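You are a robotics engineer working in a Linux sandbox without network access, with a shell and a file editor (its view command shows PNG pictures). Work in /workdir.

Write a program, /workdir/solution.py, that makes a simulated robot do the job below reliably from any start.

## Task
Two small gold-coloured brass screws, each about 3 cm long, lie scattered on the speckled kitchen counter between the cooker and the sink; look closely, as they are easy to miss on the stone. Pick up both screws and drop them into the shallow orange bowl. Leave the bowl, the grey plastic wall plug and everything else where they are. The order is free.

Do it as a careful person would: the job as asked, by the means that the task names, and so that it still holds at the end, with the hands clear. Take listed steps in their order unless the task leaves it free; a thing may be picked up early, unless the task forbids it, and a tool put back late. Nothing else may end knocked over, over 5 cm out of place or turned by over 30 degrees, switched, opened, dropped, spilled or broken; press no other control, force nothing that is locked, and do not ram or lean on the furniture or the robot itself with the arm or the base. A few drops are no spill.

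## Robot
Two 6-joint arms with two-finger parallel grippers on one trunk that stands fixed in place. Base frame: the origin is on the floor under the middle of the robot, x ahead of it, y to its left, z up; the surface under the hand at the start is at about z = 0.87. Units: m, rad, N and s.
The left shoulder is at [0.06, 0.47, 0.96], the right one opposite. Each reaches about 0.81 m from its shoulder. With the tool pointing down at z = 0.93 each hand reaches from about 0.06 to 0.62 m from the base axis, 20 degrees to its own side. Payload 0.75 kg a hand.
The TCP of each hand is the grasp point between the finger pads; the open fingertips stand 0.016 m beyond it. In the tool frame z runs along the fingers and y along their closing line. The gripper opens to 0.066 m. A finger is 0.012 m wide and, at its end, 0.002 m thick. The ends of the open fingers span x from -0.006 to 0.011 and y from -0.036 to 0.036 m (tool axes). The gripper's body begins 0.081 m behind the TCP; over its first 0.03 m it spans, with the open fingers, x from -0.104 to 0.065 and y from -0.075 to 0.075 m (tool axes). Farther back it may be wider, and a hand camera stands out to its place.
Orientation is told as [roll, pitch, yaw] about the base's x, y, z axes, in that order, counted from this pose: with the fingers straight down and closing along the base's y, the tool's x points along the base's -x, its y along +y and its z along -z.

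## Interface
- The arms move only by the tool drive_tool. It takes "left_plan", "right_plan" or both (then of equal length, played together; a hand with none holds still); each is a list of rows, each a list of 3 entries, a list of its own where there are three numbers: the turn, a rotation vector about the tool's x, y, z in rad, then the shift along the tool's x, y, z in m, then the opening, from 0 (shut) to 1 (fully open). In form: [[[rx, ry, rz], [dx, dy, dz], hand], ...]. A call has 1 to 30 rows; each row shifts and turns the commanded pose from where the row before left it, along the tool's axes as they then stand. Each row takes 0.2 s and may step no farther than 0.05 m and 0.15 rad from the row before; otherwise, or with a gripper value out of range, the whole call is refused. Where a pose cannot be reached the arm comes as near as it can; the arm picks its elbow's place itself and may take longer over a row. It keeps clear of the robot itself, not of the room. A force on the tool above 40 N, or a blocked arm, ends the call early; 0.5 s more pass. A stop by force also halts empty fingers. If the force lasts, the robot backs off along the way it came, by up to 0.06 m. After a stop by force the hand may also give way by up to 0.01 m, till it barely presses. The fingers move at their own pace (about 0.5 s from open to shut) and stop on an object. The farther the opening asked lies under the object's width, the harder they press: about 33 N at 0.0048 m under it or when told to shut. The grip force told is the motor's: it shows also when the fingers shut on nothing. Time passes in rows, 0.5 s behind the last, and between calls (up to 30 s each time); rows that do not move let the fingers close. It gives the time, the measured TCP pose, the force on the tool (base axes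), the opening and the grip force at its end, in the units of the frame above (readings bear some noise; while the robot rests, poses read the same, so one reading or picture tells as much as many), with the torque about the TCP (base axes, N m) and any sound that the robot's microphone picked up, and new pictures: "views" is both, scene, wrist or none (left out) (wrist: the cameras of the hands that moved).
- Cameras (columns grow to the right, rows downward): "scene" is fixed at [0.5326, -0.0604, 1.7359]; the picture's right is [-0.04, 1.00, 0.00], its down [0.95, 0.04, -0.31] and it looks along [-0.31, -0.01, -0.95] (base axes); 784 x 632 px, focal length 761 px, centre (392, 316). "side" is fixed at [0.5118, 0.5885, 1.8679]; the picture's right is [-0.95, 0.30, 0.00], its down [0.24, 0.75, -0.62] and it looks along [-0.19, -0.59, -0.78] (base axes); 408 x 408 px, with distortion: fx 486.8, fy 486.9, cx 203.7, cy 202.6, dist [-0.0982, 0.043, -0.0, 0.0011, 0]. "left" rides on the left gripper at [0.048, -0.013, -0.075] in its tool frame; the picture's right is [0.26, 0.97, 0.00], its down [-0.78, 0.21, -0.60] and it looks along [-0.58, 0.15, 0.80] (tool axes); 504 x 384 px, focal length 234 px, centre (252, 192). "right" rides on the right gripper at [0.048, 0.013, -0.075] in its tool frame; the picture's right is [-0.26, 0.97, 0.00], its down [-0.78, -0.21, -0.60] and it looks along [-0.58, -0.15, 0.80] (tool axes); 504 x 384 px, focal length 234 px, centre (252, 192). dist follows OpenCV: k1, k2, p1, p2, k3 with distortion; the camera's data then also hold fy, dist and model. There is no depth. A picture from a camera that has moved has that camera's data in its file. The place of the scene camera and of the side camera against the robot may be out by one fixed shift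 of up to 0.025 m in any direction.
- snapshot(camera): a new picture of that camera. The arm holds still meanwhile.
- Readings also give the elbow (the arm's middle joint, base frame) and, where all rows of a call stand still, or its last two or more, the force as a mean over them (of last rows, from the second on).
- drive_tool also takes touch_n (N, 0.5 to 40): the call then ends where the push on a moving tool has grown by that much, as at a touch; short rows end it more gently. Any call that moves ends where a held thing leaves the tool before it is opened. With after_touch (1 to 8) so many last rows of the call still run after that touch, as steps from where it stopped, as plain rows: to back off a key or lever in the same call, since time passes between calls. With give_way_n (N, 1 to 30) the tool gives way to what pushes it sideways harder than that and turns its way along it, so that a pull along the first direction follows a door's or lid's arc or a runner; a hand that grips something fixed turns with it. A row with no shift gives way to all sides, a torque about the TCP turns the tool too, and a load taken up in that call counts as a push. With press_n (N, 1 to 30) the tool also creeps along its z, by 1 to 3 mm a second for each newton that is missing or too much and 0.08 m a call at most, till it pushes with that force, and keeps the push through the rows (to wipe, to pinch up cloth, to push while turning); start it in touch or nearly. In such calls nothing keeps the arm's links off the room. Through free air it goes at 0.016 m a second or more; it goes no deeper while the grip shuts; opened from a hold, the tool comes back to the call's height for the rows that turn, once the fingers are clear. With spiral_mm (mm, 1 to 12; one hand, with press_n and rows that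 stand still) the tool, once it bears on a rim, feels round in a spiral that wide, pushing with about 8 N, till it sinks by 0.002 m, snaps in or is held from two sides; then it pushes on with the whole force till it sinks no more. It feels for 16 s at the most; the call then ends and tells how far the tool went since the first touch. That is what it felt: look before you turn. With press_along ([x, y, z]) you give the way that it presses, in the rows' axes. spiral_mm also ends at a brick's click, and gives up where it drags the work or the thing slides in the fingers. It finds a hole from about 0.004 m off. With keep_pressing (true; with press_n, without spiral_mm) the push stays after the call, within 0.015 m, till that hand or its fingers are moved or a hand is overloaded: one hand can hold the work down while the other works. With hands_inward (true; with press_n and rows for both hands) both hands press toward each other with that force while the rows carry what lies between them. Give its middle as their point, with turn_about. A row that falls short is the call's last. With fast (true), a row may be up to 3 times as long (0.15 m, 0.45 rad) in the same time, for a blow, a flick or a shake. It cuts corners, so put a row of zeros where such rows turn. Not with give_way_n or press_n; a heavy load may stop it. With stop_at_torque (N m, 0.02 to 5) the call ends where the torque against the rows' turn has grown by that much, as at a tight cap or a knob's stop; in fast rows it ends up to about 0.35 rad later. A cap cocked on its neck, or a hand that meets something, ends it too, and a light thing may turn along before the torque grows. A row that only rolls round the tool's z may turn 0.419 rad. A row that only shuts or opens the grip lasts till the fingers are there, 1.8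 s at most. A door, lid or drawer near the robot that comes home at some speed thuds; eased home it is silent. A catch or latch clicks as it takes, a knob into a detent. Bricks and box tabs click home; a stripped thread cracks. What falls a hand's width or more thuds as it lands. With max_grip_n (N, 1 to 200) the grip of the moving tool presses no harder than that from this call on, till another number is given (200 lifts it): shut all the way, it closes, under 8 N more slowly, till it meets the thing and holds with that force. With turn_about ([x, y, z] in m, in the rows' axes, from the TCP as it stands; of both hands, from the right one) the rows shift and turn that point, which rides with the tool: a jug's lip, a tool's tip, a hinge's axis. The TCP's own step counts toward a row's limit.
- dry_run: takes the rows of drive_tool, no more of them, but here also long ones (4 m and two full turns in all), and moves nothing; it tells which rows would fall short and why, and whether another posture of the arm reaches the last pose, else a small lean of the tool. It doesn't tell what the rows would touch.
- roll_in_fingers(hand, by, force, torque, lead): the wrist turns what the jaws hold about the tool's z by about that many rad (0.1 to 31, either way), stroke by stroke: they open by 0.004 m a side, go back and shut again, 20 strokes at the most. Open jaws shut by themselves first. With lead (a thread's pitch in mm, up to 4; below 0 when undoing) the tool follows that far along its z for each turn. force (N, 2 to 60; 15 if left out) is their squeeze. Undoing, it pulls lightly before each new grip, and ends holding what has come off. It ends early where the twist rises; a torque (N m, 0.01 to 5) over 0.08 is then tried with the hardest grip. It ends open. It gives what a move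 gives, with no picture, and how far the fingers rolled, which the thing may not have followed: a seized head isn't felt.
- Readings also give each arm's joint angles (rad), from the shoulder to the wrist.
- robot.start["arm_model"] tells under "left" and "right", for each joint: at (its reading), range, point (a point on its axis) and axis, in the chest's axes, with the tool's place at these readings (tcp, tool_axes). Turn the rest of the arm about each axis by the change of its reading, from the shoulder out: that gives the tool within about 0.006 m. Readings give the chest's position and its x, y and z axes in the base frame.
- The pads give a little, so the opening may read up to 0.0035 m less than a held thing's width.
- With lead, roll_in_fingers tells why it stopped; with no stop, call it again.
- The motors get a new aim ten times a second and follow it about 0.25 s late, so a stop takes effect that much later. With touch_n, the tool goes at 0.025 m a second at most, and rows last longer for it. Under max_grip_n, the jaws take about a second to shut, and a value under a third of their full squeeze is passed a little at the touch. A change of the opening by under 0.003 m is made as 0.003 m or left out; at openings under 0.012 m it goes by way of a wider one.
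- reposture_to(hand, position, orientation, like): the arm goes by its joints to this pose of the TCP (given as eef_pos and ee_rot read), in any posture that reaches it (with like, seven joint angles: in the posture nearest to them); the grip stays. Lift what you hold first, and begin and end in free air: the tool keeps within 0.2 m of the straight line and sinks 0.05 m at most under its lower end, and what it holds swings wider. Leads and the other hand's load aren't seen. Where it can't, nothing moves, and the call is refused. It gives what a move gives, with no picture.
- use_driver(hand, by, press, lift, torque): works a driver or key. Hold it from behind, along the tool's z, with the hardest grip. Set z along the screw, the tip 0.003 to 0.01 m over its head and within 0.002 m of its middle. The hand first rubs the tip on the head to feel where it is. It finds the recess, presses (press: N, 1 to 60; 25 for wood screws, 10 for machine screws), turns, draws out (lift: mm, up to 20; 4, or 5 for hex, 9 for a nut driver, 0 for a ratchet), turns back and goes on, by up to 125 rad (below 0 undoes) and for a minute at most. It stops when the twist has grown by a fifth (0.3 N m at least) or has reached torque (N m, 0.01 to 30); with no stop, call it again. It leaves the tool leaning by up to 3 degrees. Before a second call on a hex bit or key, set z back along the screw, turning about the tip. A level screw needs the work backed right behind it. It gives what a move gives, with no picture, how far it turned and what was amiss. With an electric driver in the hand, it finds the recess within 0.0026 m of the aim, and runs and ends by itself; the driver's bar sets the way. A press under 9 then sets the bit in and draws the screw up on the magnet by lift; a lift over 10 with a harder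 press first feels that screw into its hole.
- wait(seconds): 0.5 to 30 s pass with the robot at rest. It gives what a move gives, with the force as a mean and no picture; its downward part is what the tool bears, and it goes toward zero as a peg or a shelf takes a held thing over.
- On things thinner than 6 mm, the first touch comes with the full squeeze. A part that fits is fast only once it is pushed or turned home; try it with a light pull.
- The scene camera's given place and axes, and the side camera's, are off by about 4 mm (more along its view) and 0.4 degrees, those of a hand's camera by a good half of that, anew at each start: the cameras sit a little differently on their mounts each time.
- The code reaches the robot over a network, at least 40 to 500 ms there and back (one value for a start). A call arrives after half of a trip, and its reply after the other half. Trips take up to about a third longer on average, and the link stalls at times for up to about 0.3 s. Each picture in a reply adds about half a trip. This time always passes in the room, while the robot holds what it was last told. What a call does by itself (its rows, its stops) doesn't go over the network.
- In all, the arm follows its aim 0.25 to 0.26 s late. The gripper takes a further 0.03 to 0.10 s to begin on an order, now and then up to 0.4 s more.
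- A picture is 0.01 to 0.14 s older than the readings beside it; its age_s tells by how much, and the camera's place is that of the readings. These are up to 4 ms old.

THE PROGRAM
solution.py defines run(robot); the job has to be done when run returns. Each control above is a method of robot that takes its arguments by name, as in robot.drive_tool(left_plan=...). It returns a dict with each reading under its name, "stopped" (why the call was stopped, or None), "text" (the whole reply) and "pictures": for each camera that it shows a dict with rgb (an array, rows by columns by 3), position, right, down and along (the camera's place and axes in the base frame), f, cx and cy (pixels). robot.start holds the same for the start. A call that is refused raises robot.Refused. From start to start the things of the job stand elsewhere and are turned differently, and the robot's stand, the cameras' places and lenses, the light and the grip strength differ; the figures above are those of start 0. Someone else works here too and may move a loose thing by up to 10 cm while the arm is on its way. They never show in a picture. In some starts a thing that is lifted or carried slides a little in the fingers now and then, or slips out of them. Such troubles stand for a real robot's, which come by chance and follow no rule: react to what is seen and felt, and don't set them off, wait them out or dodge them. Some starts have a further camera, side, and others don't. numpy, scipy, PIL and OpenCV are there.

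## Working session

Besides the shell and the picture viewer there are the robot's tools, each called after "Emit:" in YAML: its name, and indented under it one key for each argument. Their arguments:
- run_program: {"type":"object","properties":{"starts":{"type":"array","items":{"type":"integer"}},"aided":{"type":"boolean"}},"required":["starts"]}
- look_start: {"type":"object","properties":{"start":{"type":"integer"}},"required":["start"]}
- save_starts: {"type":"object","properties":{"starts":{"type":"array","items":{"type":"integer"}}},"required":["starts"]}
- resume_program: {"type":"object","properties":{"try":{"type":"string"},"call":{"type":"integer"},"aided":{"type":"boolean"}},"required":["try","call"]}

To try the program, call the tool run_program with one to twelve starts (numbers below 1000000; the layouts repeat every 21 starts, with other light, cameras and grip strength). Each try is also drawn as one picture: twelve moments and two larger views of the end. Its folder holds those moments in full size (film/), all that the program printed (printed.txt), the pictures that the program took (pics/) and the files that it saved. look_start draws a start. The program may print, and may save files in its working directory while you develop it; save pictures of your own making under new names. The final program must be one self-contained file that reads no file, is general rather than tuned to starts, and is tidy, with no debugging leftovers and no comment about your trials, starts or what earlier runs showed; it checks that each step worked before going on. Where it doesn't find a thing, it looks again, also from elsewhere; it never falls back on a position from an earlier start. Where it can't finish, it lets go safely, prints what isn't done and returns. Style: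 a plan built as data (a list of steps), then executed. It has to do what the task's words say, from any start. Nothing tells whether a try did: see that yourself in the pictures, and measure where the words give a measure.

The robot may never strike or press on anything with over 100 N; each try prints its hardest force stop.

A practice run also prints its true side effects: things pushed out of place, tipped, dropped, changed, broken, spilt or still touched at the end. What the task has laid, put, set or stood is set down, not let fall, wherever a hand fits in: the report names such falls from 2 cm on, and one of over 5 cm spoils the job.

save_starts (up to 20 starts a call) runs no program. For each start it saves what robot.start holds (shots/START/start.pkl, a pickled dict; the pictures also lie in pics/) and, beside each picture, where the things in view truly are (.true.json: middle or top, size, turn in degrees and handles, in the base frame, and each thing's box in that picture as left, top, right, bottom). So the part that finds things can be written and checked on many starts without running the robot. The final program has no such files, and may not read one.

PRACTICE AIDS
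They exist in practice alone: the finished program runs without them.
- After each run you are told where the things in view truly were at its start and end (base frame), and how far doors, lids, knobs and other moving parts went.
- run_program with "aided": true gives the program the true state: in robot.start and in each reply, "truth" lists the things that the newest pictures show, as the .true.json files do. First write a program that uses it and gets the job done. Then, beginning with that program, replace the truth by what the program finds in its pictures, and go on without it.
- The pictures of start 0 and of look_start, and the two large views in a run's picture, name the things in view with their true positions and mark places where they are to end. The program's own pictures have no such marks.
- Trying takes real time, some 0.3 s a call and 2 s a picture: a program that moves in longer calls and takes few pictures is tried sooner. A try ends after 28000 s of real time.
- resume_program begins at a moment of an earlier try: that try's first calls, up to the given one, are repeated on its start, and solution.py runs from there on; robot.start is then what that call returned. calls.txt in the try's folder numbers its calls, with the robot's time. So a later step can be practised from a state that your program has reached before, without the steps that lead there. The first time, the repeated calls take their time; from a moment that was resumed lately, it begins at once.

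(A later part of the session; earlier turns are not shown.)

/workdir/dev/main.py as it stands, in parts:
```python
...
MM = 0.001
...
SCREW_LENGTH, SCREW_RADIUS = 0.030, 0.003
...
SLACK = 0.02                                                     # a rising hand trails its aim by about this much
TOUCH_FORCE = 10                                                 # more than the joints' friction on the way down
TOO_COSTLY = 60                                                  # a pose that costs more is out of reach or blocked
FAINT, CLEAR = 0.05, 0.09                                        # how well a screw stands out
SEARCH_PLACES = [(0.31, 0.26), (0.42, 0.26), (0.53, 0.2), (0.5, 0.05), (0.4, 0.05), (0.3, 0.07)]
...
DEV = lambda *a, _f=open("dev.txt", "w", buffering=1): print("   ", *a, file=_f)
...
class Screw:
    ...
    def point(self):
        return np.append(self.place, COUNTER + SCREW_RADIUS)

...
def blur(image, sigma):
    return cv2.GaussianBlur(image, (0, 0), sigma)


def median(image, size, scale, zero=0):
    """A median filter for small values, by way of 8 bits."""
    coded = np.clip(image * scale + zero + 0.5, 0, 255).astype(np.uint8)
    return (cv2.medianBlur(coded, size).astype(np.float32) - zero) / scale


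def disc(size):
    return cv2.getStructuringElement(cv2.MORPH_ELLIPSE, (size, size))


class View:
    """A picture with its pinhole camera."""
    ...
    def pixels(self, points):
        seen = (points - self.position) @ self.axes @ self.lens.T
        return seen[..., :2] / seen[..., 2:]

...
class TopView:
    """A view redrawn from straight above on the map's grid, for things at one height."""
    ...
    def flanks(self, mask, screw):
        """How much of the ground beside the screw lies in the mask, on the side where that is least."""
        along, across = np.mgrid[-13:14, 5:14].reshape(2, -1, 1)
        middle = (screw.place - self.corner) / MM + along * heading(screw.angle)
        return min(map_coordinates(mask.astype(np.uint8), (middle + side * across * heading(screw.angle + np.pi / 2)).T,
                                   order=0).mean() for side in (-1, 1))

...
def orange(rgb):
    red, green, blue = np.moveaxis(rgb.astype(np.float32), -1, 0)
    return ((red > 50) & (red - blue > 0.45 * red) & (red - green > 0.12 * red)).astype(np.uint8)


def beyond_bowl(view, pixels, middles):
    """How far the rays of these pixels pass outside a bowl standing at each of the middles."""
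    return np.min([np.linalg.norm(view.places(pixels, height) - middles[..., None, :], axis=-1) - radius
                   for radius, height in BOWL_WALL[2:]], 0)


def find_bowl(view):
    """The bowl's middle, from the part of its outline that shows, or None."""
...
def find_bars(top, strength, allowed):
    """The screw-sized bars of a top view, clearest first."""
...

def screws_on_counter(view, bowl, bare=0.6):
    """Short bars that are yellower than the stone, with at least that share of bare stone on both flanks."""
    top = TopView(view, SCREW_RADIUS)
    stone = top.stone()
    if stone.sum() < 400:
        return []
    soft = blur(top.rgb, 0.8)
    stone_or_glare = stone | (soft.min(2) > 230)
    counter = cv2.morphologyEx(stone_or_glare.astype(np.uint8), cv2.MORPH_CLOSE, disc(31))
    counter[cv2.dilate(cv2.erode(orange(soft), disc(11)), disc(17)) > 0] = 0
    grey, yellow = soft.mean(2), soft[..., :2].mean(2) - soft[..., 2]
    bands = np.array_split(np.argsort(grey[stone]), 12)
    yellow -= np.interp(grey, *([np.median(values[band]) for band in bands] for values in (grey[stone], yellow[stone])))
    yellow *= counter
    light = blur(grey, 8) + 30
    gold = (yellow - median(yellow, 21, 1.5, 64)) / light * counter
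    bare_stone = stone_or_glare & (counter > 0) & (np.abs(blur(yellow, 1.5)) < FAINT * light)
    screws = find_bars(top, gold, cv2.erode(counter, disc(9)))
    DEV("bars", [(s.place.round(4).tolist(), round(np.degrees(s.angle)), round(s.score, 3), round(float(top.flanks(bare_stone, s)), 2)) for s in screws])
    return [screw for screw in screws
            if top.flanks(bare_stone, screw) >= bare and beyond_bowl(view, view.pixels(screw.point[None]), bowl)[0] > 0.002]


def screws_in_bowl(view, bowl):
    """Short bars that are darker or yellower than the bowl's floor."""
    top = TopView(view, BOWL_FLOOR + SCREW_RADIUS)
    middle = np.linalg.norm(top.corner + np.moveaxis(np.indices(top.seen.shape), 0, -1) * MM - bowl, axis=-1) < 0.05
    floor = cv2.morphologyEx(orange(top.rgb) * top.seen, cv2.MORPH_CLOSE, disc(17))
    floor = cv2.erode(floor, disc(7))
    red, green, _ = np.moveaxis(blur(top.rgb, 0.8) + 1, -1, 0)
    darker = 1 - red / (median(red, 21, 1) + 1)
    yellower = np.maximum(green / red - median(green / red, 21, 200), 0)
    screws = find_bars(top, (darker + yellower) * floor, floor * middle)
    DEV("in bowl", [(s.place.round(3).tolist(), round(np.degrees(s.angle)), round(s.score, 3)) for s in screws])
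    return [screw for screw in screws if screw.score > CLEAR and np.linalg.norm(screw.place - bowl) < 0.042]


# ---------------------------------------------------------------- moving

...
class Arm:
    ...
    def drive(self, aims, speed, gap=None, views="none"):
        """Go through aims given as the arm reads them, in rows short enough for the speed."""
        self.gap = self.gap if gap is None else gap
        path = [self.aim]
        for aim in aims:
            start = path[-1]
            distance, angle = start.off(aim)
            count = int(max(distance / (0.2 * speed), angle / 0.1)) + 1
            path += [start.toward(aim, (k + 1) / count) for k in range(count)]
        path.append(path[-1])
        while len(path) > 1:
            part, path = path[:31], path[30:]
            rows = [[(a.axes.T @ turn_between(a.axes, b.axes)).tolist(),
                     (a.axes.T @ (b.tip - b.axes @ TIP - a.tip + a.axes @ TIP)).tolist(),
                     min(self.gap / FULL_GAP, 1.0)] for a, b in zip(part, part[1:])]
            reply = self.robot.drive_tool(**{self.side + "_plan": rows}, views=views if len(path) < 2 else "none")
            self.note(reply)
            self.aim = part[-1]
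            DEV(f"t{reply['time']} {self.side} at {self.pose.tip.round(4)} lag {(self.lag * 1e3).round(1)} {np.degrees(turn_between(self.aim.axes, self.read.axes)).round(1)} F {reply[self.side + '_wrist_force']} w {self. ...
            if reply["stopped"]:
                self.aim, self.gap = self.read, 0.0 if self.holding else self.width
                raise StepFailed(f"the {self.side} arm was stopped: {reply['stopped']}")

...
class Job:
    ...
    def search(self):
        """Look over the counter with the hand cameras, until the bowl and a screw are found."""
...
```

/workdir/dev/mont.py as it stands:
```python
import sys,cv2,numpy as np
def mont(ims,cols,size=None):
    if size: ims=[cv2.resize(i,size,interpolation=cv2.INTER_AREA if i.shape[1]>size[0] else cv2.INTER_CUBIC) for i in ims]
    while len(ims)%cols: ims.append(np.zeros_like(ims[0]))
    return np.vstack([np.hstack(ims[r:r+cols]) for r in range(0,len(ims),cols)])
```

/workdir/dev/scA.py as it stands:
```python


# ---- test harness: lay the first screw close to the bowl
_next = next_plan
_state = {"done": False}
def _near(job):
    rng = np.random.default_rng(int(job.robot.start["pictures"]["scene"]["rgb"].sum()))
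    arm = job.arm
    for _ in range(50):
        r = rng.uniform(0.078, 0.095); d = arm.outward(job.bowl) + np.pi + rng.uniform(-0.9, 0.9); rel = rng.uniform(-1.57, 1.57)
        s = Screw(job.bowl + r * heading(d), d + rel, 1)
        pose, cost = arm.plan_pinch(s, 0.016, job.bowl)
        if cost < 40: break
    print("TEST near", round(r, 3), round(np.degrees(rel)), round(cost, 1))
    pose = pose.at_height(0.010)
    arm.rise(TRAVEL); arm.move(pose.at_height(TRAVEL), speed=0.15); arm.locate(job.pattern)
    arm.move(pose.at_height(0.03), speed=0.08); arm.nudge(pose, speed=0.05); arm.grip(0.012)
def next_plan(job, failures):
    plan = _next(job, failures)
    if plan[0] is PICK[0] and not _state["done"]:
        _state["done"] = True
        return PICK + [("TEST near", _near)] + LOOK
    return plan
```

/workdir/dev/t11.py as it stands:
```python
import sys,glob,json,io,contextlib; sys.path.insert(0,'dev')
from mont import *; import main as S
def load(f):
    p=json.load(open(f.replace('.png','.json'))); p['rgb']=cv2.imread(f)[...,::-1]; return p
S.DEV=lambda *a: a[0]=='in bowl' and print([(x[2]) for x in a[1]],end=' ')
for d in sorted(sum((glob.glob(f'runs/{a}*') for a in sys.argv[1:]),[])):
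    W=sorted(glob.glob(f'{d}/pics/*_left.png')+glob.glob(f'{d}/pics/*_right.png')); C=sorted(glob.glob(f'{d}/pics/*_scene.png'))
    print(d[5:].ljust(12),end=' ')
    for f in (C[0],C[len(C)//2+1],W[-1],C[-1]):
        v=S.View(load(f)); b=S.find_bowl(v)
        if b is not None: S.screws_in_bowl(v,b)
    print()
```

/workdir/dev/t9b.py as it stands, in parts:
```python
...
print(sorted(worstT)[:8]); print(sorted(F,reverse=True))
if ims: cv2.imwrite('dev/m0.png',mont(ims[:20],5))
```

Emit:
resume_program:
  try: "009_start23"
  call: 32
  aided: true

```text
start 23: the program ran to its end; ended at 78 s after 9 calls; force stops 0; side effects: spare wood screw is still touched; spare wood screw does not stay where it was left; picture: runs/010_start23/film.png
truly, at the start (base frame, m): wood screw middle [0.31, 0.073, 0.873], turned 155.0 degrees; bowl middle [0.492, 0.058, 0.896], turned 72.0 degrees; wood screw middle [0.308, 0.016, 0.873], turned 114.0 degrees; wall plug middle [0.46, -0.113, 0.873], turned -30.0 degrees
truly, at the end (base frame, m): wood screw middle [0.479, 0.051, 0.906], turned -129.0 degrees; bowl middle [0.492, 0.058, 0.896], turned 72.0 degrees; wood screw middle [0.453, 0.129, 0.873], turned 15.0 degrees; wall plug middle [0.46, -0.113, 0.873], turned -30.0 degrees; salt box middle [0.77, 0.04, 0.94], turned -70.0 degrees; spice jar middle [0.77, 0.245, 0.915], turned -90.0 degrees; front right burner knob middle [0.264, 0.37, 0.735], turned to 0.0 degrees (shut 0.0, open 160.0); milk jug middle [0.633, 0.451, 0.94], turned -110.0 degrees
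truly, parts that move: back right burner knob turns from 0 (shut) to 160 (open) degrees: 0 at the start, 0 to 0 on the way, 0 at the end; back left burner knob turns from 0 (shut) to 160 (open) degrees: 0 at the start, 0 to 0 on the way, 0 at the end; front right burner knob turns from 0 (shut) to 160 (open) degrees: 0 at the start, 0 to 0 on the way, 0 at the end; pot cupboard door turns from 0 (shut) to 95 (open) degrees: 0 at the start, 0 to 0 on the way, 0 at the end
start 68.2 0.0055 None [('wood screw', [0.464, 0.065, 0.968]), ('bowl', [0.492, 0.058, 0.896]), ('wood screw', [0.453, 0.129, 0.873])]
still 69.5 0.0055 None [('wood screw', [0.464, 0.065, 0.968]), ('bowl', [0.492, 0.058, 0.896]), ('wood screw', [0.453, 0.129, 0.873])]
still 70.9 0.0055 None [('wood screw', [0.465, 0.065, 0.968]), ('bowl', [0.492, 0.058, 0.896]), ('wood screw', [0.453, 0.129, 0.873])]
down 71.8 0.0046 None [('wood screw', [0.469, 0.061, 0.956]), ('bowl', [0.492, 0.058, 0.896]), ('wood screw', [0.453, 0.129, 0.873])]
down 72.7 0.0046 None [('wood screw', [0.471, 0.059, 0.949]), ('bowl', [0.492, 0.058, 0.896]), ('wood screw', [0.453, 0.129, 0.873])]
down 73.6 0.0046 None [('wood screw', [0.473, 0.057, 0.938]), ('bowl', [0.492, 0.058, 0.896]), ('wood screw', [0.453, 0.129, 0.873])]
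down 74.6 0.0046 None [('wood screw', [0.475, 0.055, 0.927]), ('bowl', [0.492, 0.058, 0.896]), ('wood screw', [0.453, 0.129, 0.873])]
down 75.5 0.0046 None [('wood screw', [0.477, 0.053, 0.917]), ('bowl', [0.492, 0.058, 0.896]), ('wood screw', [0.453, 0.129, 0.873])]
down 76.4 0.0046 None [('wood screw', [0.479, 0.051, 0.906]), ('bowl', [0.492, 0.058, 0.896]), ('wood screw', [0.453, 0.129, 0.873])]
still 77.7 0.0046 None [('wood screw', [0.479, 0.051, 0.906]), ('bowl', [0.492, 0.058, 0.896]), ('wood screw', [0.453, 0.129, 0.873])]
```

```bash
cd /workdir && cat > solution.py <<'EOF'
import numpy as np
def show(tag, r):
    T = r.get("truth") or []
    if isinstance(T, dict): T = T.get("things", T)
    print(tag, r.get("time"), r.get("left_width"), r.get("left_grasp_force"), r.get("stopped"), [(t["name"], np.round(t.get("centre", 0), 4).tolist()) for t in T if t["name"] in ("bowl", "wood screw")])
def run(robot):
    show("start", robot.start)
    z = [[0, 0, 0], [0, 0, 0], 0.0]
    show("down", robot.drive_tool(left_plan=[[[0, 0, 0], [0, 0, 0.0128], 0.0]] * 5 + [z], views="both"))
    show("still", robot.drive_tool(left_plan=[z] * 3, views="both"))
EOF
```

```text
(no output)
```

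Emit:
resume_program:
  try: "009_start23"
  call: 32
  aided: true

```text
start 23: the program ran to its end; ended at 72 s after 2 calls; force stops 0; side effects: spare wood screw is still touched; picture: runs/011_start23/film.png
truly, at the start (base frame, m): wood screw middle [0.31, 0.073, 0.873], turned 155.0 degrees; bowl middle [0.492, 0.058, 0.896], turned 72.0 degrees; wood screw middle [0.308, 0.016, 0.873], turned 114.0 degrees; wall plug middle [0.46, -0.113, 0.873], turned -30.0 degrees
truly, at the end (base frame, m): wood screw middle [0.479, 0.051, 0.907], turned -126.0 degrees; bowl middle [0.492, 0.058, 0.896], turned 72.0 degrees; wood screw middle [0.453, 0.129, 0.873], turned 15.0 degrees; wall plug middle [0.46, -0.113, 0.873], turned -30.0 degrees; salt box middle [0.77, 0.04, 0.94], turned -70.0 degrees; spice jar middle [0.77, 0.245, 0.915], turned -90.0 degrees; front right burner knob middle [0.264, 0.37, 0.735], turned to 0.0 degrees (shut 0.0, open 160.0); milk jug middle [0.633, 0.451, 0.94], turned -110.0 degrees
truly, parts that move: front right burner knob turns from 0 (shut) to 160 (open) degrees: 0 at the start, 0 to 0 on the way, 0 at the end
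start 68.2 0.0048 33.1 None [('wood screw', [0.465, 0.064, 0.966]), ('bowl', [0.492, 0.058, 0.896])]
down 70.1 0.0048 33.1 None [('wood screw', [0.479, 0.051, 0.908]), ('bowl', [0.492, 0.058, 0.896]), ('wood screw', [0.453, 0.129, 0.873])]
still 71.5 0.0048 33.0 None [('wood screw', [0.479, 0.051, 0.907]), ('bowl', [0.492, 0.058, 0.896]), ('wood screw', [0.453, 0.129, 0.873])]
```

```bash
cd /workdir && python - <<'EOF'
import sys,glob,re; sys.path.insert(0,'/workdir/dev')
from mont import *
ims=[]
for d in ('008_start20','008_start7','008_start12','007_start18'):
    print(d,[re.search(r' w (\S+)',l)[1] for l in open(f'runs/{d}/dev.txt') if l.startswith('    t') and float(re.search(r' w (\S+)',l)[1])<0.01])
    F=sorted(glob.glob(f'runs/{d}/pics/*_left.png'))[1:]
    held=[]
    for f in F:
        im=cv2.imread(f)
        held.append(f)
    ims+=[cv2.putText(cv2.resize(cv2.imread(f)[105:205,210:310],(300,300),interpolation=cv2.INTER_CUBIC),d[4:]+' '+f[-12:-9],(3,16),0,.5,(255,255,0),1) for f in F[3:8]]
cv2.imwrite('dev/m0.png',mont(ims,5))
EOF
```

```text
008_start20 ['0.0056', '0.0056', '0.0056', '0.005', '0.005', '0.0056', '0.0056', '0.005', '0.005', '0.005']
008_start7 ['0.0054', '0.0054', '0.0054', '0.005', '0.005', '0.0054', '0.0054', '0.0054', '0.0054', '0.0054']
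008_start12 ['0.0056', '0.0055', '0.0049', '0.0049', '0.0049', '0.0054', '0.0054', '0.0054', '0.0054', '0.0054']
007_start18 ['0.0055', '0.0055', '0.0049', '0.0049', '0.0049', '0.0055', '0.0055', '0.0055', '0.0055', '0.0055']
```

View /workdir/dev/m0.png

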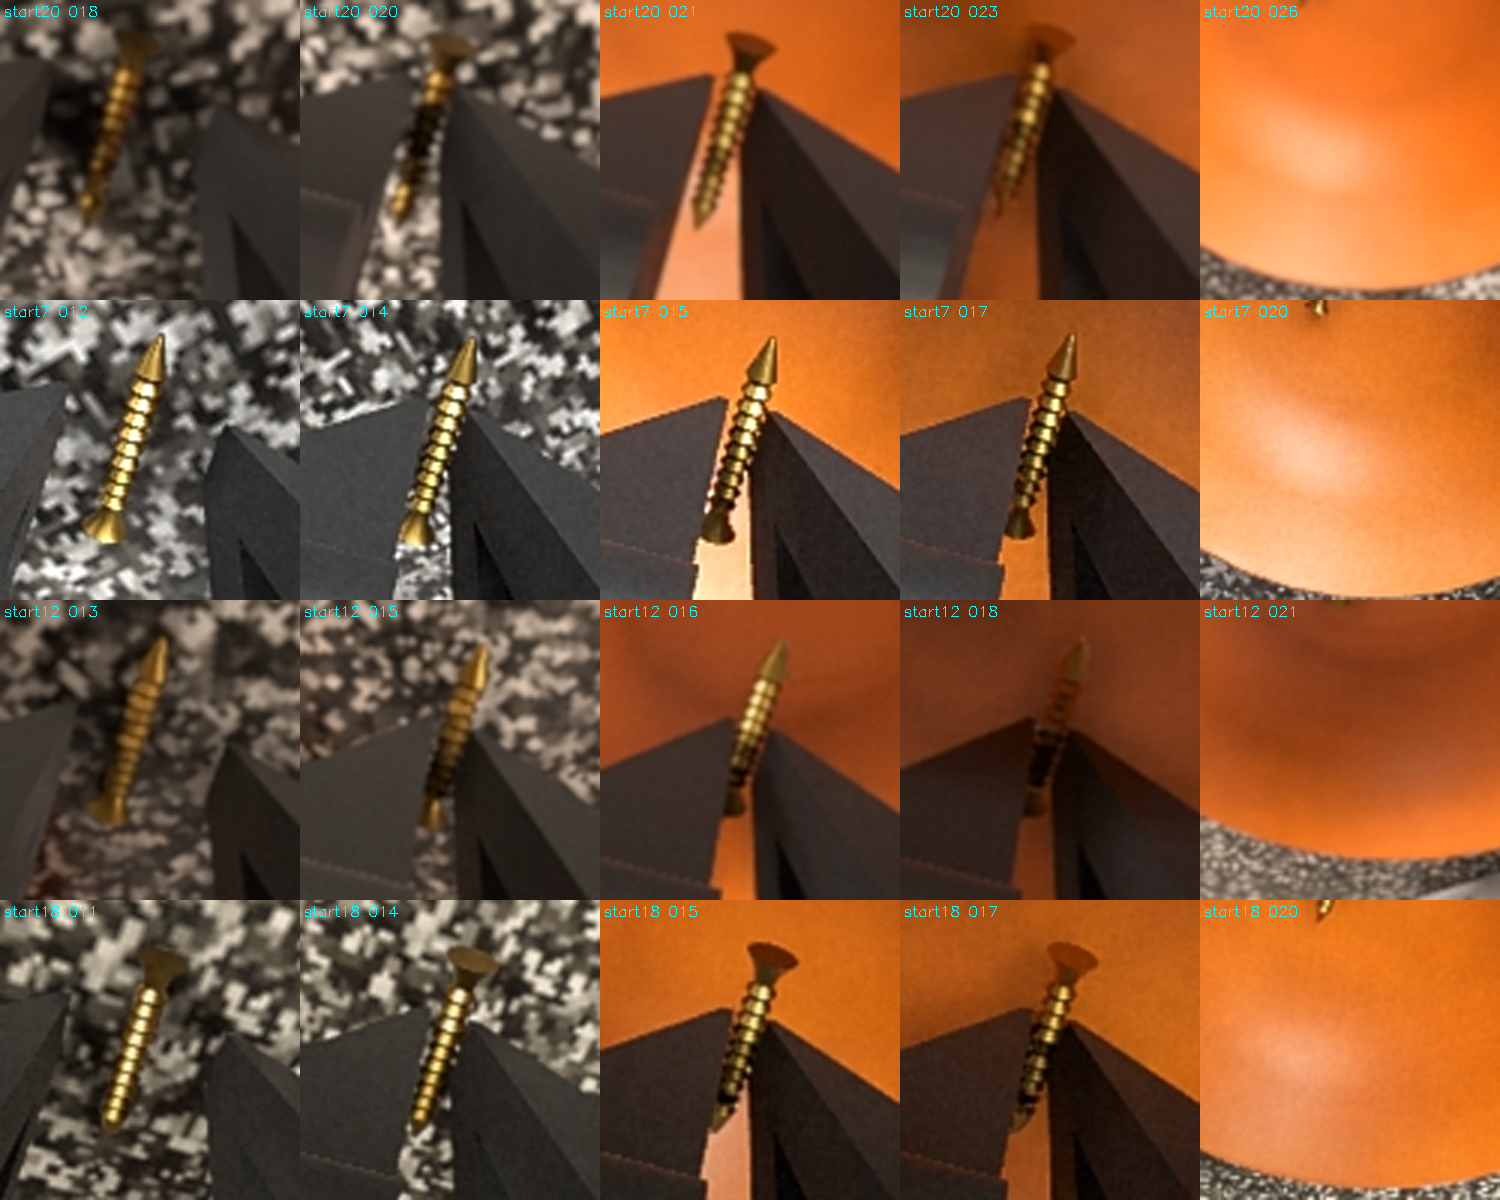

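```bash
cd /workdir && python - <<'EOF'
p='dev/main.py'; s=open(p).read()
def rep(a,b):
    global s
    assert s.count(a)==1,(a,s.count(a)); s=s.replace(a,b)
a=s.index('def screws_on_counter('); b=s.index('# ---------------------------------------------------------------- moving')
s=s[:a]+'''def screws_on_counter(view, bowl, bare=0.6):
    """Short bars that are yellower than the stone, with at least that share of bare stone on both flanks."""
    top = TopView(view, SCREW_RADIUS)
    stone = top.stone()
    if stone.sum() < 400:
        return []
    soft = blur(top.rgb, 0.8)
    ground = stone | (soft.min(2) > 230)
    counter = cv2.morphologyEx(ground.astype(np.uint8), cv2.MORPH_CLOSE, disc(31))
    counter[cv2.dilate(cv2.erode(orange(soft), disc(11)), disc(17)) > 0] = 0
    grey, yellow = soft.mean(2), soft[..., :2].mean(2) - soft[..., 2]
    bands = np.array_split(np.argsort(grey[stone]), 12)
    yellow -= np.interp(grey, *([np.median(values[band]) for band in bands] for values in (grey[stone], yellow[stone])))
    yellow *= counter
    light = blur(grey, 8) + 30
    gold = (yellow - median(yellow, 21, 1.5, 64)) / light * counter
    tint = np.where(ground & (counter > 0), np.abs(blur(yellow, 1.5)) / light, np.inf)
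    screws = find_bars(top, gold, cv2.erode(counter, disc(9)))
    DEV("bars", [(s.place.round(4).tolist(), round(np.degrees(s.angle)), round(s.score, 3), round(float(top.flanks(tint < max(FAINT, 0.6 * s.score), s)), 2)) for s in screws])
    return [screw for screw in screws if top.flanks(tint < max(FAINT, 0.6 * screw.score), screw) >= bare
            and beyond_bowl(view, view.pixels(screw.point[None]), bowl)[0] > 0.002]


def screws_in_bowl(view, bowl):
    """Short bars that are darker or yellower than the bowl's floor, and not grey like a finger."""
    top = TopView(view, BOWL_FLOOR + SCREW_RADIUS)
    middle = np.linalg.norm(top.corner + np.moveaxis(np.indices(top.seen.shape), 0, -1) * MM - bowl, axis=-1) < 0.05
    red, green, blue = np.moveaxis(blur(top.rgb, 0.8) + 1, -1, 0)
    floor = cv2.morphologyEx((top.seen & (blue < 0.65 * red)).astype(np.uint8), cv2.MORPH_CLOSE, disc(7))
    floor = cv2.erode(floor, disc(11))
    darker = 1 - red / (median(red, 21, 1) + 1)
    yellower = np.maximum(green / red - median(green / red, 21, 200), 0)
    screws = find_bars(top, (darker + yellower) * floor, floor * middle)
    DEV("in bowl", [(s.place.round(3).tolist(), round(np.degrees(s.angle)), round(s.score, 3)) for s in screws if np.linalg.norm(s.place - bowl) < 0.042])
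    return [screw for screw in screws if screw.score > CLEAR and np.linalg.norm(screw.place - bowl) < 0.042]


'''+s[b:]
rep('''            reply = self.robot.drive_tool(**{self.side + "_plan": rows}, views=views if len(path) < 2 else "none")
''','''            reply = self.robot.drive_tool(**{self.side + "_plan": rows}, max_grip_n=GRIP_FORCE,
                                          views=views if len(path) < 2 else "none")
''')
rep("TOUCH_FORCE = 10 ","GRIP_FORCE = 8                                                   # ample for a screw, and too little to shoot it out\nTOUCH_FORCE = 10 ")
rep(''' w {self.width} {reply['stopped']}''',''' w {self.width} g{reply[self.side + '_grasp_force']} {reply['stopped']}''')
open(p,'w').write(s)
EOF
cat > dev/t12.py <<'EOF'
import sys,glob,json; sys.path.insert(0,'dev')
from mont import *; import main as S
def load(f):
    p=json.load(open(f.replace('.png','.json'))); p['rgb']=cv2.imread(f)[...,::-1]; return p
S.DEV=lambda *a: a[0] in('in bowl','bars') and print(a[0],a[1],end=' ')
for f in sys.argv[1:]:
    v=S.View(load(f)); b=S.find_bowl(v); print(f[5:],end=' ')
    if b is not None: S.screws_in_bowl(v,b)
    S.screws_on_counter(v,np.array([0.9,0]) if b is None else b); print()
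EOF
python dev/t9.py; python dev/t11.py 005 006 007 008; python dev/t12.py runs/009_start24/pics/04[4-8]_left.png runs/009_start30/pics/0{46,51,80,81,82,83,84,85,86}_right.png $(ls runs/009_start30/pics/*scene.png | sed -n 20p) | cut -c1-330
```

```text
[(0.069, 28), (0.084, 27), (0.1, 4), (0.119, 1), (0.119, 6), (0.122, 1), (0.125, 25), (0.14, 18)]
[]
005_start0   [] [0.246] [0.131] [0.211] 
005_start17  [] [0.26] [0.309, 0.283] [0.289, 0.251] 
005_start9   [] [0.142, 0.055, 0.054] [0.29, 0.268] [0.229, 0.167] 
006_start1   [] [0.268] [0.288, 0.232] [0.293, 0.219] 
006_start2   [] [0.225] [0.302, 0.266] [0.238, 0.236] 
006_start3   [] [0.285] [0.272, 0.271, 0.06] [0.275, 0.244] 
006_start4   [] [0.212] [0.303, 0.293] [0.202, 0.174] 
006_start5   [] [0.215] [0.34, 0.295] [0.243, 0.212] 
006_start6   [] [0.167] [0.237, 0.189, 0.052] [0.199, 0.18] 
007_start10  [] [0.264] [0.324, 0.26] [0.271, 0.188] 
007_start11  [] [0.23] [0.285, 0.265] [0.229, 0.22] 
007_start12  [] [0.173] [0.2, 0.18, 0.059] [0.166, 0.156] 
007_start13  [] [0.252] [0.282, 0.26, 0.063] [0.264, 0.249] 
007_start14  [] [0.246] [0.352, 0.147] [0.318, 0.231] 
007_start15  [] [] [0.253, 0.225] [0.235, 0.187] 
007_start16  [] [0.25] [0.303, 0.265, 0.061] [0.248, 0.234] 
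007_start18  [] [0.209] [0.275, 0.275] [0.232, 0.185] 
007_start19  [] [0.229] [0.352, 0.334] [0.245, 0.226] 
007_start20  [] [0.184] [0.163, 0.159] [0.255, 0.22] 
007_start7   [] [0.212] [0.265, 0.183, 0.063] [0.184, 0.139] 
007_start8   [] [0.339] [0.33, 0.265] [0.348, 0.324] 
008_start10  [] [0.26] [0.313, 0.223] [0.262, 0.213] 
008_start12  [] [0.162] [0.408, 0.058, 0.051] [0.366] 
008_start13  [] [0.256] [0.272, 0.268, 0.061] [0.287, 0.264] 
008_start15  [] [0.22] [0.245, 0.22] [0.221, 0.214] 
008_start20  [] [0.189] [0.189, 0.187] [0.256, 0.231] 
008_start7   [] [0.204] [0.236, 0.198, 0.056, 0.054] [0.205, 0.201] 
009_start24/pics/044_left.png in bowl [([0.479, -0.027], 42, 0.297), ([0.465, -0.001], 31, 0.054)] bars [] 
009_start24/pics/045_left.png in bowl [] bars [] 
009_start24/pics/046_left.png bars [] 
009_start24/pics/047_left.png bars [([0.7749, 0.2391], -74, 0.111, 0.0)] 
009_start24/pics/048_left.png in bowl [([0.477, -0.023], 45, 0.293), ([0.469, 0.002], 22, 0.076)] bars [] 
009_start30/pics/046_right.png in bowl [([0.582, 0.006], 51, 0.279)] bars [] 
009_start30/pics/051_right.png in bowl [([0.6, 0.012], 47, 0.249)] bars [([0.4708, 0.0208], 27, 0.342, 1.0)] 
009_start30/pics/080_right.png in bowl [([0.588, 0.004], 49, 0.253)] bars [] 
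009_start30/pics/081_right.png in bowl [] bars [([0.275, -0.2888], -87, 0.075, 0.0)] 
009_start30/pics/082_right.png in bowl [] bars [] 
009_start30/pics/083_right.png bars [([0.4654, -0.0019], 29, 0.28, 0.89)] 
009_start30/pics/084_right.png in bowl [([0.588, 0.007], 51, 0.263)] bars [([0.468, 0.0134], 29, 0.307, 1.0), ([0.5128, 0.0399], -71, 0.052, 0.0)] 
009_start30/pics/085_right.png in bowl [([0.595, 0.011], 49, 0.236), ([0.542, 0.034], -85, 0.056)] bars [([0.4726, 0.02], 27, 0.257, 1.0), ([0.537, 0.0667], 68, 0.228, 0.0)] 
009_start30/pics/086_right.png in bowl [] bars [([0.4758, 0.0273], 27, 0.299, 1.0)] 
009_start30/pics/054_scene.png in bowl [] bars [([0.7717, 0.2318], -16, 0.1, 0.0), ([0.8141, 0.2355], 10, 0.052, 0.0)] 
```

```bash
cd /workdir && python - <<'EOF'
p='dev/main.py'; s=open(p).read()
def rep(a,b):
    global s
    assert s.count(a)==1,(a,s.count(a)); s=s.replace(a,b)
rep("if screw.score > CLEAR and np.linalg.norm(screw.place - bowl) < 0.042]","if screw.score > SURE and np.linalg.norm(screw.place - bowl) < 0.042]")
rep("FAINT, CLEAR = 0.05, 0.09                                        #","FAINT, CLEAR, SURE = 0.05, 0.09, 0.11                            #")
open(p,'w').write(s)
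EOF
sed -i 's/if not l.endswith(.None \[\].): extra.add(l.split(. w .)\[1\]\[7:\]\[:150\])/if not l.endswith("None []"): extra.add(l.split(" w ")[1][:110])/' dev/summ.py
cat dev/main.py dev/scA.py > solution.py; python -c "import solution"
```

```text
(no output)
```

Emit:
run_program:
  starts: [24,30,25,27,28,29]

```text
start 24: the program ran to its end; ended at 214 s after 87 calls; force stops 0; side effects: none; picture: runs/012_start24/film.png
truly, at the start (base frame, m): wood screw middle [0.348, 0.071, 0.873], turned -7.0 degrees; bowl middle [0.479, -0.034, 0.896], turned 87.0 degrees; wood screw middle [0.34, -0.134, 0.873], turned 139.0 degrees; wall plug middle [0.46, -0.219, 0.873], turned -30.0 degrees
truly, at the end (base frame, m): wood screw middle [0.473, -0.032, 0.878], turned 139.0 degrees; bowl middle [0.479, -0.034, 0.896], turned 87.0 degrees; wood screw middle [0.49, -0.034, 0.878], turned 134.0 degrees; wall plug middle [0.46, -0.219, 0.873], turned -30.0 degrees; milk jug middle [0.633, 0.451, 0.94], turned -110.0 degrees; back right burner knob middle [0.264, 0.47, 0.735], turned to 0.0 degrees (shut 0.0, open 160.0); front right burner knob middle [0.264, 0.37, 0.735], turned to 0.0 degrees (shut 0.0, open 160.0)
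truly, parts that move: back right burner knob turns from 0 (shut) to 160 (open) degrees: 0 at the start, 0 to 0 on the way, 0 at the end; back left burner knob turns from 0 (shut) to 160 (open) degrees: 0 at the start, 0 to 0 on the way, 0 at the end; front right burner knob turns from 0 (shut) to 160 (open) degrees: 0 at the start, 0 to 0 on the way, 0 at the end; pot cupboard door turns from 0 (shut) to 95 (open) degrees: 0 at the start, 0 to 0 on the way, 0 at the end
TEST near 0.083 85 20.4
  that failed: the bowl is in the fingers' way
Done: both screws are in the bowl.

start 30: the program ran to its end; ended at 127 s after 63 calls; force stops 0; side effects: none; picture: runs/012_start30/film.png
truly, at the start (base frame, m): wood screw middle [0.46, 0.059, 0.873], turned -125.0 degrees; bowl middle [0.56, -0.001, 0.896], turned 89.0 degrees; wood screw middle [0.446, -0.156, 0.873], turned -100.0 degrees; wall plug middle [0.585, -0.16, 0.873], turned -30.0 degrees; front right burner knob middle [0.264, 0.37, 0.735], turned to 0.0 degrees (shut 0.0, open 160.0)
truly, at the end (base frame, m): wood screw middle [0.569, 0.015, 0.878], turned 26.0 degrees; bowl middle [0.56, -0.001, 0.896], turned 89.0 degrees; wood screw middle [0.578, -0.011, 0.878], turned 137.0 degrees; milk jug middle [0.633, 0.451, 0.94], turned -110.0 degrees; back right burner knob middle [0.264, 0.47, 0.735], turned to 0.0 degrees (shut 0.0, open 160.0); front right burner knob middle [0.264, 0.37, 0.735], turned to 0.0 degrees (shut 0.0, open 160.0)
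truly, parts that move: front right burner knob turns from 0 (shut) to 160 (open) degrees: 0 at the start, 0 to 0 on the way, 0 at the end; back right burner knob turns from 0 (shut) to 160 (open) degrees: 0 at the start, 0 to 0 on the way, 0 at the end; back left burner knob turns from 0 (shut) to 160 (open) degrees: 0 at the start, 0 to 0 on the way, 0 at the end; pot cupboard door turns from 0 (shut) to 95 (open) degrees: 0 at the start, 0 to 0 on the way, 0 at the end
TEST near 0.092 50 4.3
Done: both screws are in the bowl.

start 25: the program ran to its end; ended at 149 s after 70 calls; force stops 0; side effects: none; picture: runs/012_start25/film.png
truly, at the start (base frame, m): wood screw middle [0.355, -0.171, 0.873], turned 41.0 degrees; bowl middle [0.604, -0.095, 0.896], turned -98.0 degrees; wood screw middle [0.352, -0.262, 0.873], turned 153.0 degrees; wall plug middle [0.51, -0.271, 0.873], turned -30.0 degrees; back left burner knob middle [0.314, 0.52, 0.735], turned to 0.0 degrees (shut 0.0, open 160.0); back right burner knob middle [0.314, 0.42, 0.735], turned to 0.0 degrees (shut 0.0, open 160.0); front left burner knob middle [0.314, 0.62, 0.735], turned to 0.0 degrees (shut 0.0, open 160.0); front right burner knob middle [0.314, 0.32, 0.735], turned to 0.0 degrees (shut 0.0, open 160.0)
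truly, at the end (base frame, m): wood screw middle [0.613, -0.101, 0.878], turned 125.0 degrees; bowl middle [0.604, -0.095, 0.896], turned -98.0 degrees; wood screw middle [0.608, -0.079, 0.878], turned -60.0 degrees; wall plug middle [0.51, -0.271, 0.873], turned -30.0 degrees
truly, parts that move: back left burner knob turns from 0 (shut) to 160 (open) degrees: 0 at the start, 0 to 0 on the way, 0 at the end; back right burner knob turns from 0 (shut) to 160 (open) degrees: 0 at the start, 0 to 0 on the way, 0 at the end; front left burner knob turns from 0 (shut) to 160 (open) degrees: 0 at the start, 0 to 0 on the way, 0 at the end; front right burner knob turns from 0 (shut) to 160 (open) degrees: 0 at the start, 0 to 0 on the way, 0 at the end; left sink cupboard door turns from 0 (shut) to 95 (open) degrees: 0 at the start, 0 to 0 on the way, 0 at the end; pot cupboard door turns from 0 (shut) to 95 (open) degrees: 0 at the start, 0 to 0 on the way, 0 at the end
TEST near 0.092 -69 8.1
Done: both screws are in the bowl.

start 27: the program ran to its end; ended at 119 s after 56 calls; force stops 0; side effects: none; picture: runs/012_start27/film.png
truly, at the start (base frame, m): wood screw middle [0.324, 0.204, 0.873], turned 169.0 degrees; bowl middle [0.542, 0.193, 0.896], turned -110.0 degrees; wood screw middle [0.338, 0.021, 0.873], turned 28.0 degrees; wall plug middle [0.46, -0.022, 0.873], turned -30.0 degrees; front right burner knob middle [0.264, 0.37, 0.735], turned to 0.0 degrees (shut 0.0, open 160.0)
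truly, at the end (base frame, m): wood screw middle [0.53, 0.184, 0.878], turned -121.0 degrees; bowl middle [0.542, 0.193, 0.896], turned -110.0 degrees; wood screw middle [0.548, 0.203, 0.878], turned 60.0 degrees; milk jug middle [0.633, 0.451, 0.94], turned -110.0 degrees; back right burner knob middle [0.264, 0.47, 0.735], turned to 0.0 degrees (shut 0.0, open 160.0); front right burner knob middle [0.264, 0.37, 0.735], turned to 0.0 degrees (shut 0.0, open 160.0); back left burner knob middle [0.264, 0.57, 0.735], turned to 0.0 degrees (shut 0.0, open 160.0)
truly, parts that move: front right burner knob turns from 0 (shut) to 160 (open) degrees: 0 at the start, 0 to 0 on the way, 0 at the end; back right burner knob turns from 0 (shut) to 160 (open) degrees: 0 at the start, 0 to 0 on the way, 0 at the end; back left burner knob turns from 0 (shut) to 160 (open) degrees: 0 at the start, 0 to 0 on the way, 0 at the end; pot cupboard door turns from 0 (shut) to 95 (open) degrees: 0 at the start, 0 to 0 on the way, 0 at the end
TEST near 0.088 -35 3.3
Done: both screws are in the bowl.

start 28: the program ran to its end; ended at 164 s after 59 calls; force stops 0; side effects: none; picture: runs/012_start28/film.png
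truly, at the start (base frame, m): wood screw middle [0.304, 0.297, 0.873], turned -136.0 degrees; bowl middle [0.531, 0.244, 0.896], turned -42.0 degrees; wood screw middle [0.314, 0.163, 0.873], turned -67.0 degrees; milk jug middle [0.633, 0.501, 0.94], turned -110.0 degrees; back right burner knob middle [0.264, 0.52, 0.735], turned to 0.0 degrees (shut 0.0, open 160.0); front right burner knob middle [0.264, 0.42, 0.735], turned to 0.0 degrees (shut 0.0, open 160.0); back left burner knob middle [0.264, 0.62, 0.735], turned to 0.0 degrees (shut 0.0, open 160.0)
truly, at the end (base frame, m): wood screw middle [0.532, 0.257, 0.878], turned -118.0 degrees; bowl middle [0.531, 0.244, 0.896], turned -42.0 degrees; wood screw middle [0.521, 0.237, 0.878], turned -118.0 degrees; milk jug middle [0.633, 0.501, 0.94], turned -110.0 degrees; back right burner knob middle [0.264, 0.52, 0.735], turned to 0.0 degrees (shut 0.0, open 160.0); front right burner knob middle [0.264, 0.42, 0.735], turned to 0.0 degrees (shut 0.0, open 160.0); back left burner knob middle [0.264, 0.62, 0.735], turned to 0.0 degrees (shut 0.0, open 160.0)
truly, parts that move: back right burner knob turns from 0 (shut) to 160 (open) degrees: 0 at the start, 0 to 0 on the way, 0 at the end; front right burner knob turns from 0 (shut) to 160 (open) degrees: 0 at the start, 0 to 0 on the way, 0 at the end; back left burner knob turns from 0 (shut) to 160 (open) degrees: 0 at the start, 0 to 0 on the way, 0 at the end; pot cupboard door turns from 0 (shut) to 95 (open) degrees: 0 at the start, 0 to 0 on the way, 0 at the end
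  that failed: the fingers closed on nothing
  that failed: the fingers closed on nothing
Done: both screws are in the bowl.

start 29: the program ran to its end; ended at 135 s after 58 calls; force stops 0; side effects: none; picture: runs/012_start29/film.png
truly, at the start (base frame, m): wood screw middle [0.337, -0.097, 0.873], turned -63.0 degrees; bowl middle [0.463, -0.027, 0.896], turned -99.0 degrees; wood screw middle [0.357, -0.246, 0.873], turned 10.0 degrees; wall plug middle [0.46, -0.276, 0.873], turned -30.0 degrees
truly, at the end (base frame, m): wood screw middle [0.496, -0.088, 0.878], turned 134.0 degrees; bowl middle [0.502, -0.088, 0.896], turned -98.0 degrees; wood screw middle [0.51, -0.096, 0.878], turned -42.0 degrees; wall plug middle [0.46, -0.276, 0.873], turned -30.0 degrees; milk jug middle [0.633, 0.451, 0.94], turned -110.0 degrees; back right burner knob middle [0.264, 0.47, 0.735], turned to 0.0 degrees (shut 0.0, open 160.0); back left burner knob middle [0.264, 0.57, 0.735], turned to 0.0 degrees (shut 0.0, open 160.0); front right burner knob middle [0.264, 0.37, 0.735], turned to 0.0 degrees (shut 0.0, open 160.0); sponge middle [0.5, -0.46, 0.729]
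truly, parts that move: back right burner knob turns from 0 (shut) to 160 (open) degrees: 0 at the start, 0 to 0 on the way, 0 at the end; back left burner knob turns from 0 (shut) to 160 (open) degrees: 0 at the start, 0 to 0 on the way, 0 at the end; front right burner knob turns from 0 (shut) to 160 (open) degrees: 0 at the start, 0 to 0 on the way, 0 at the end; pot cupboard door turns from 0 (shut) to 95 (open) degrees: 0 at the start, 0 to 0 on the way, 0 at the end; left sink cupboard door turns from 0 (shut) to 95 (open) degrees: 0 at the start, 0 to 0 on the way, 0 at the end
TEST near 0.084 -61 11.7
Done: both screws are in the bowl.
```

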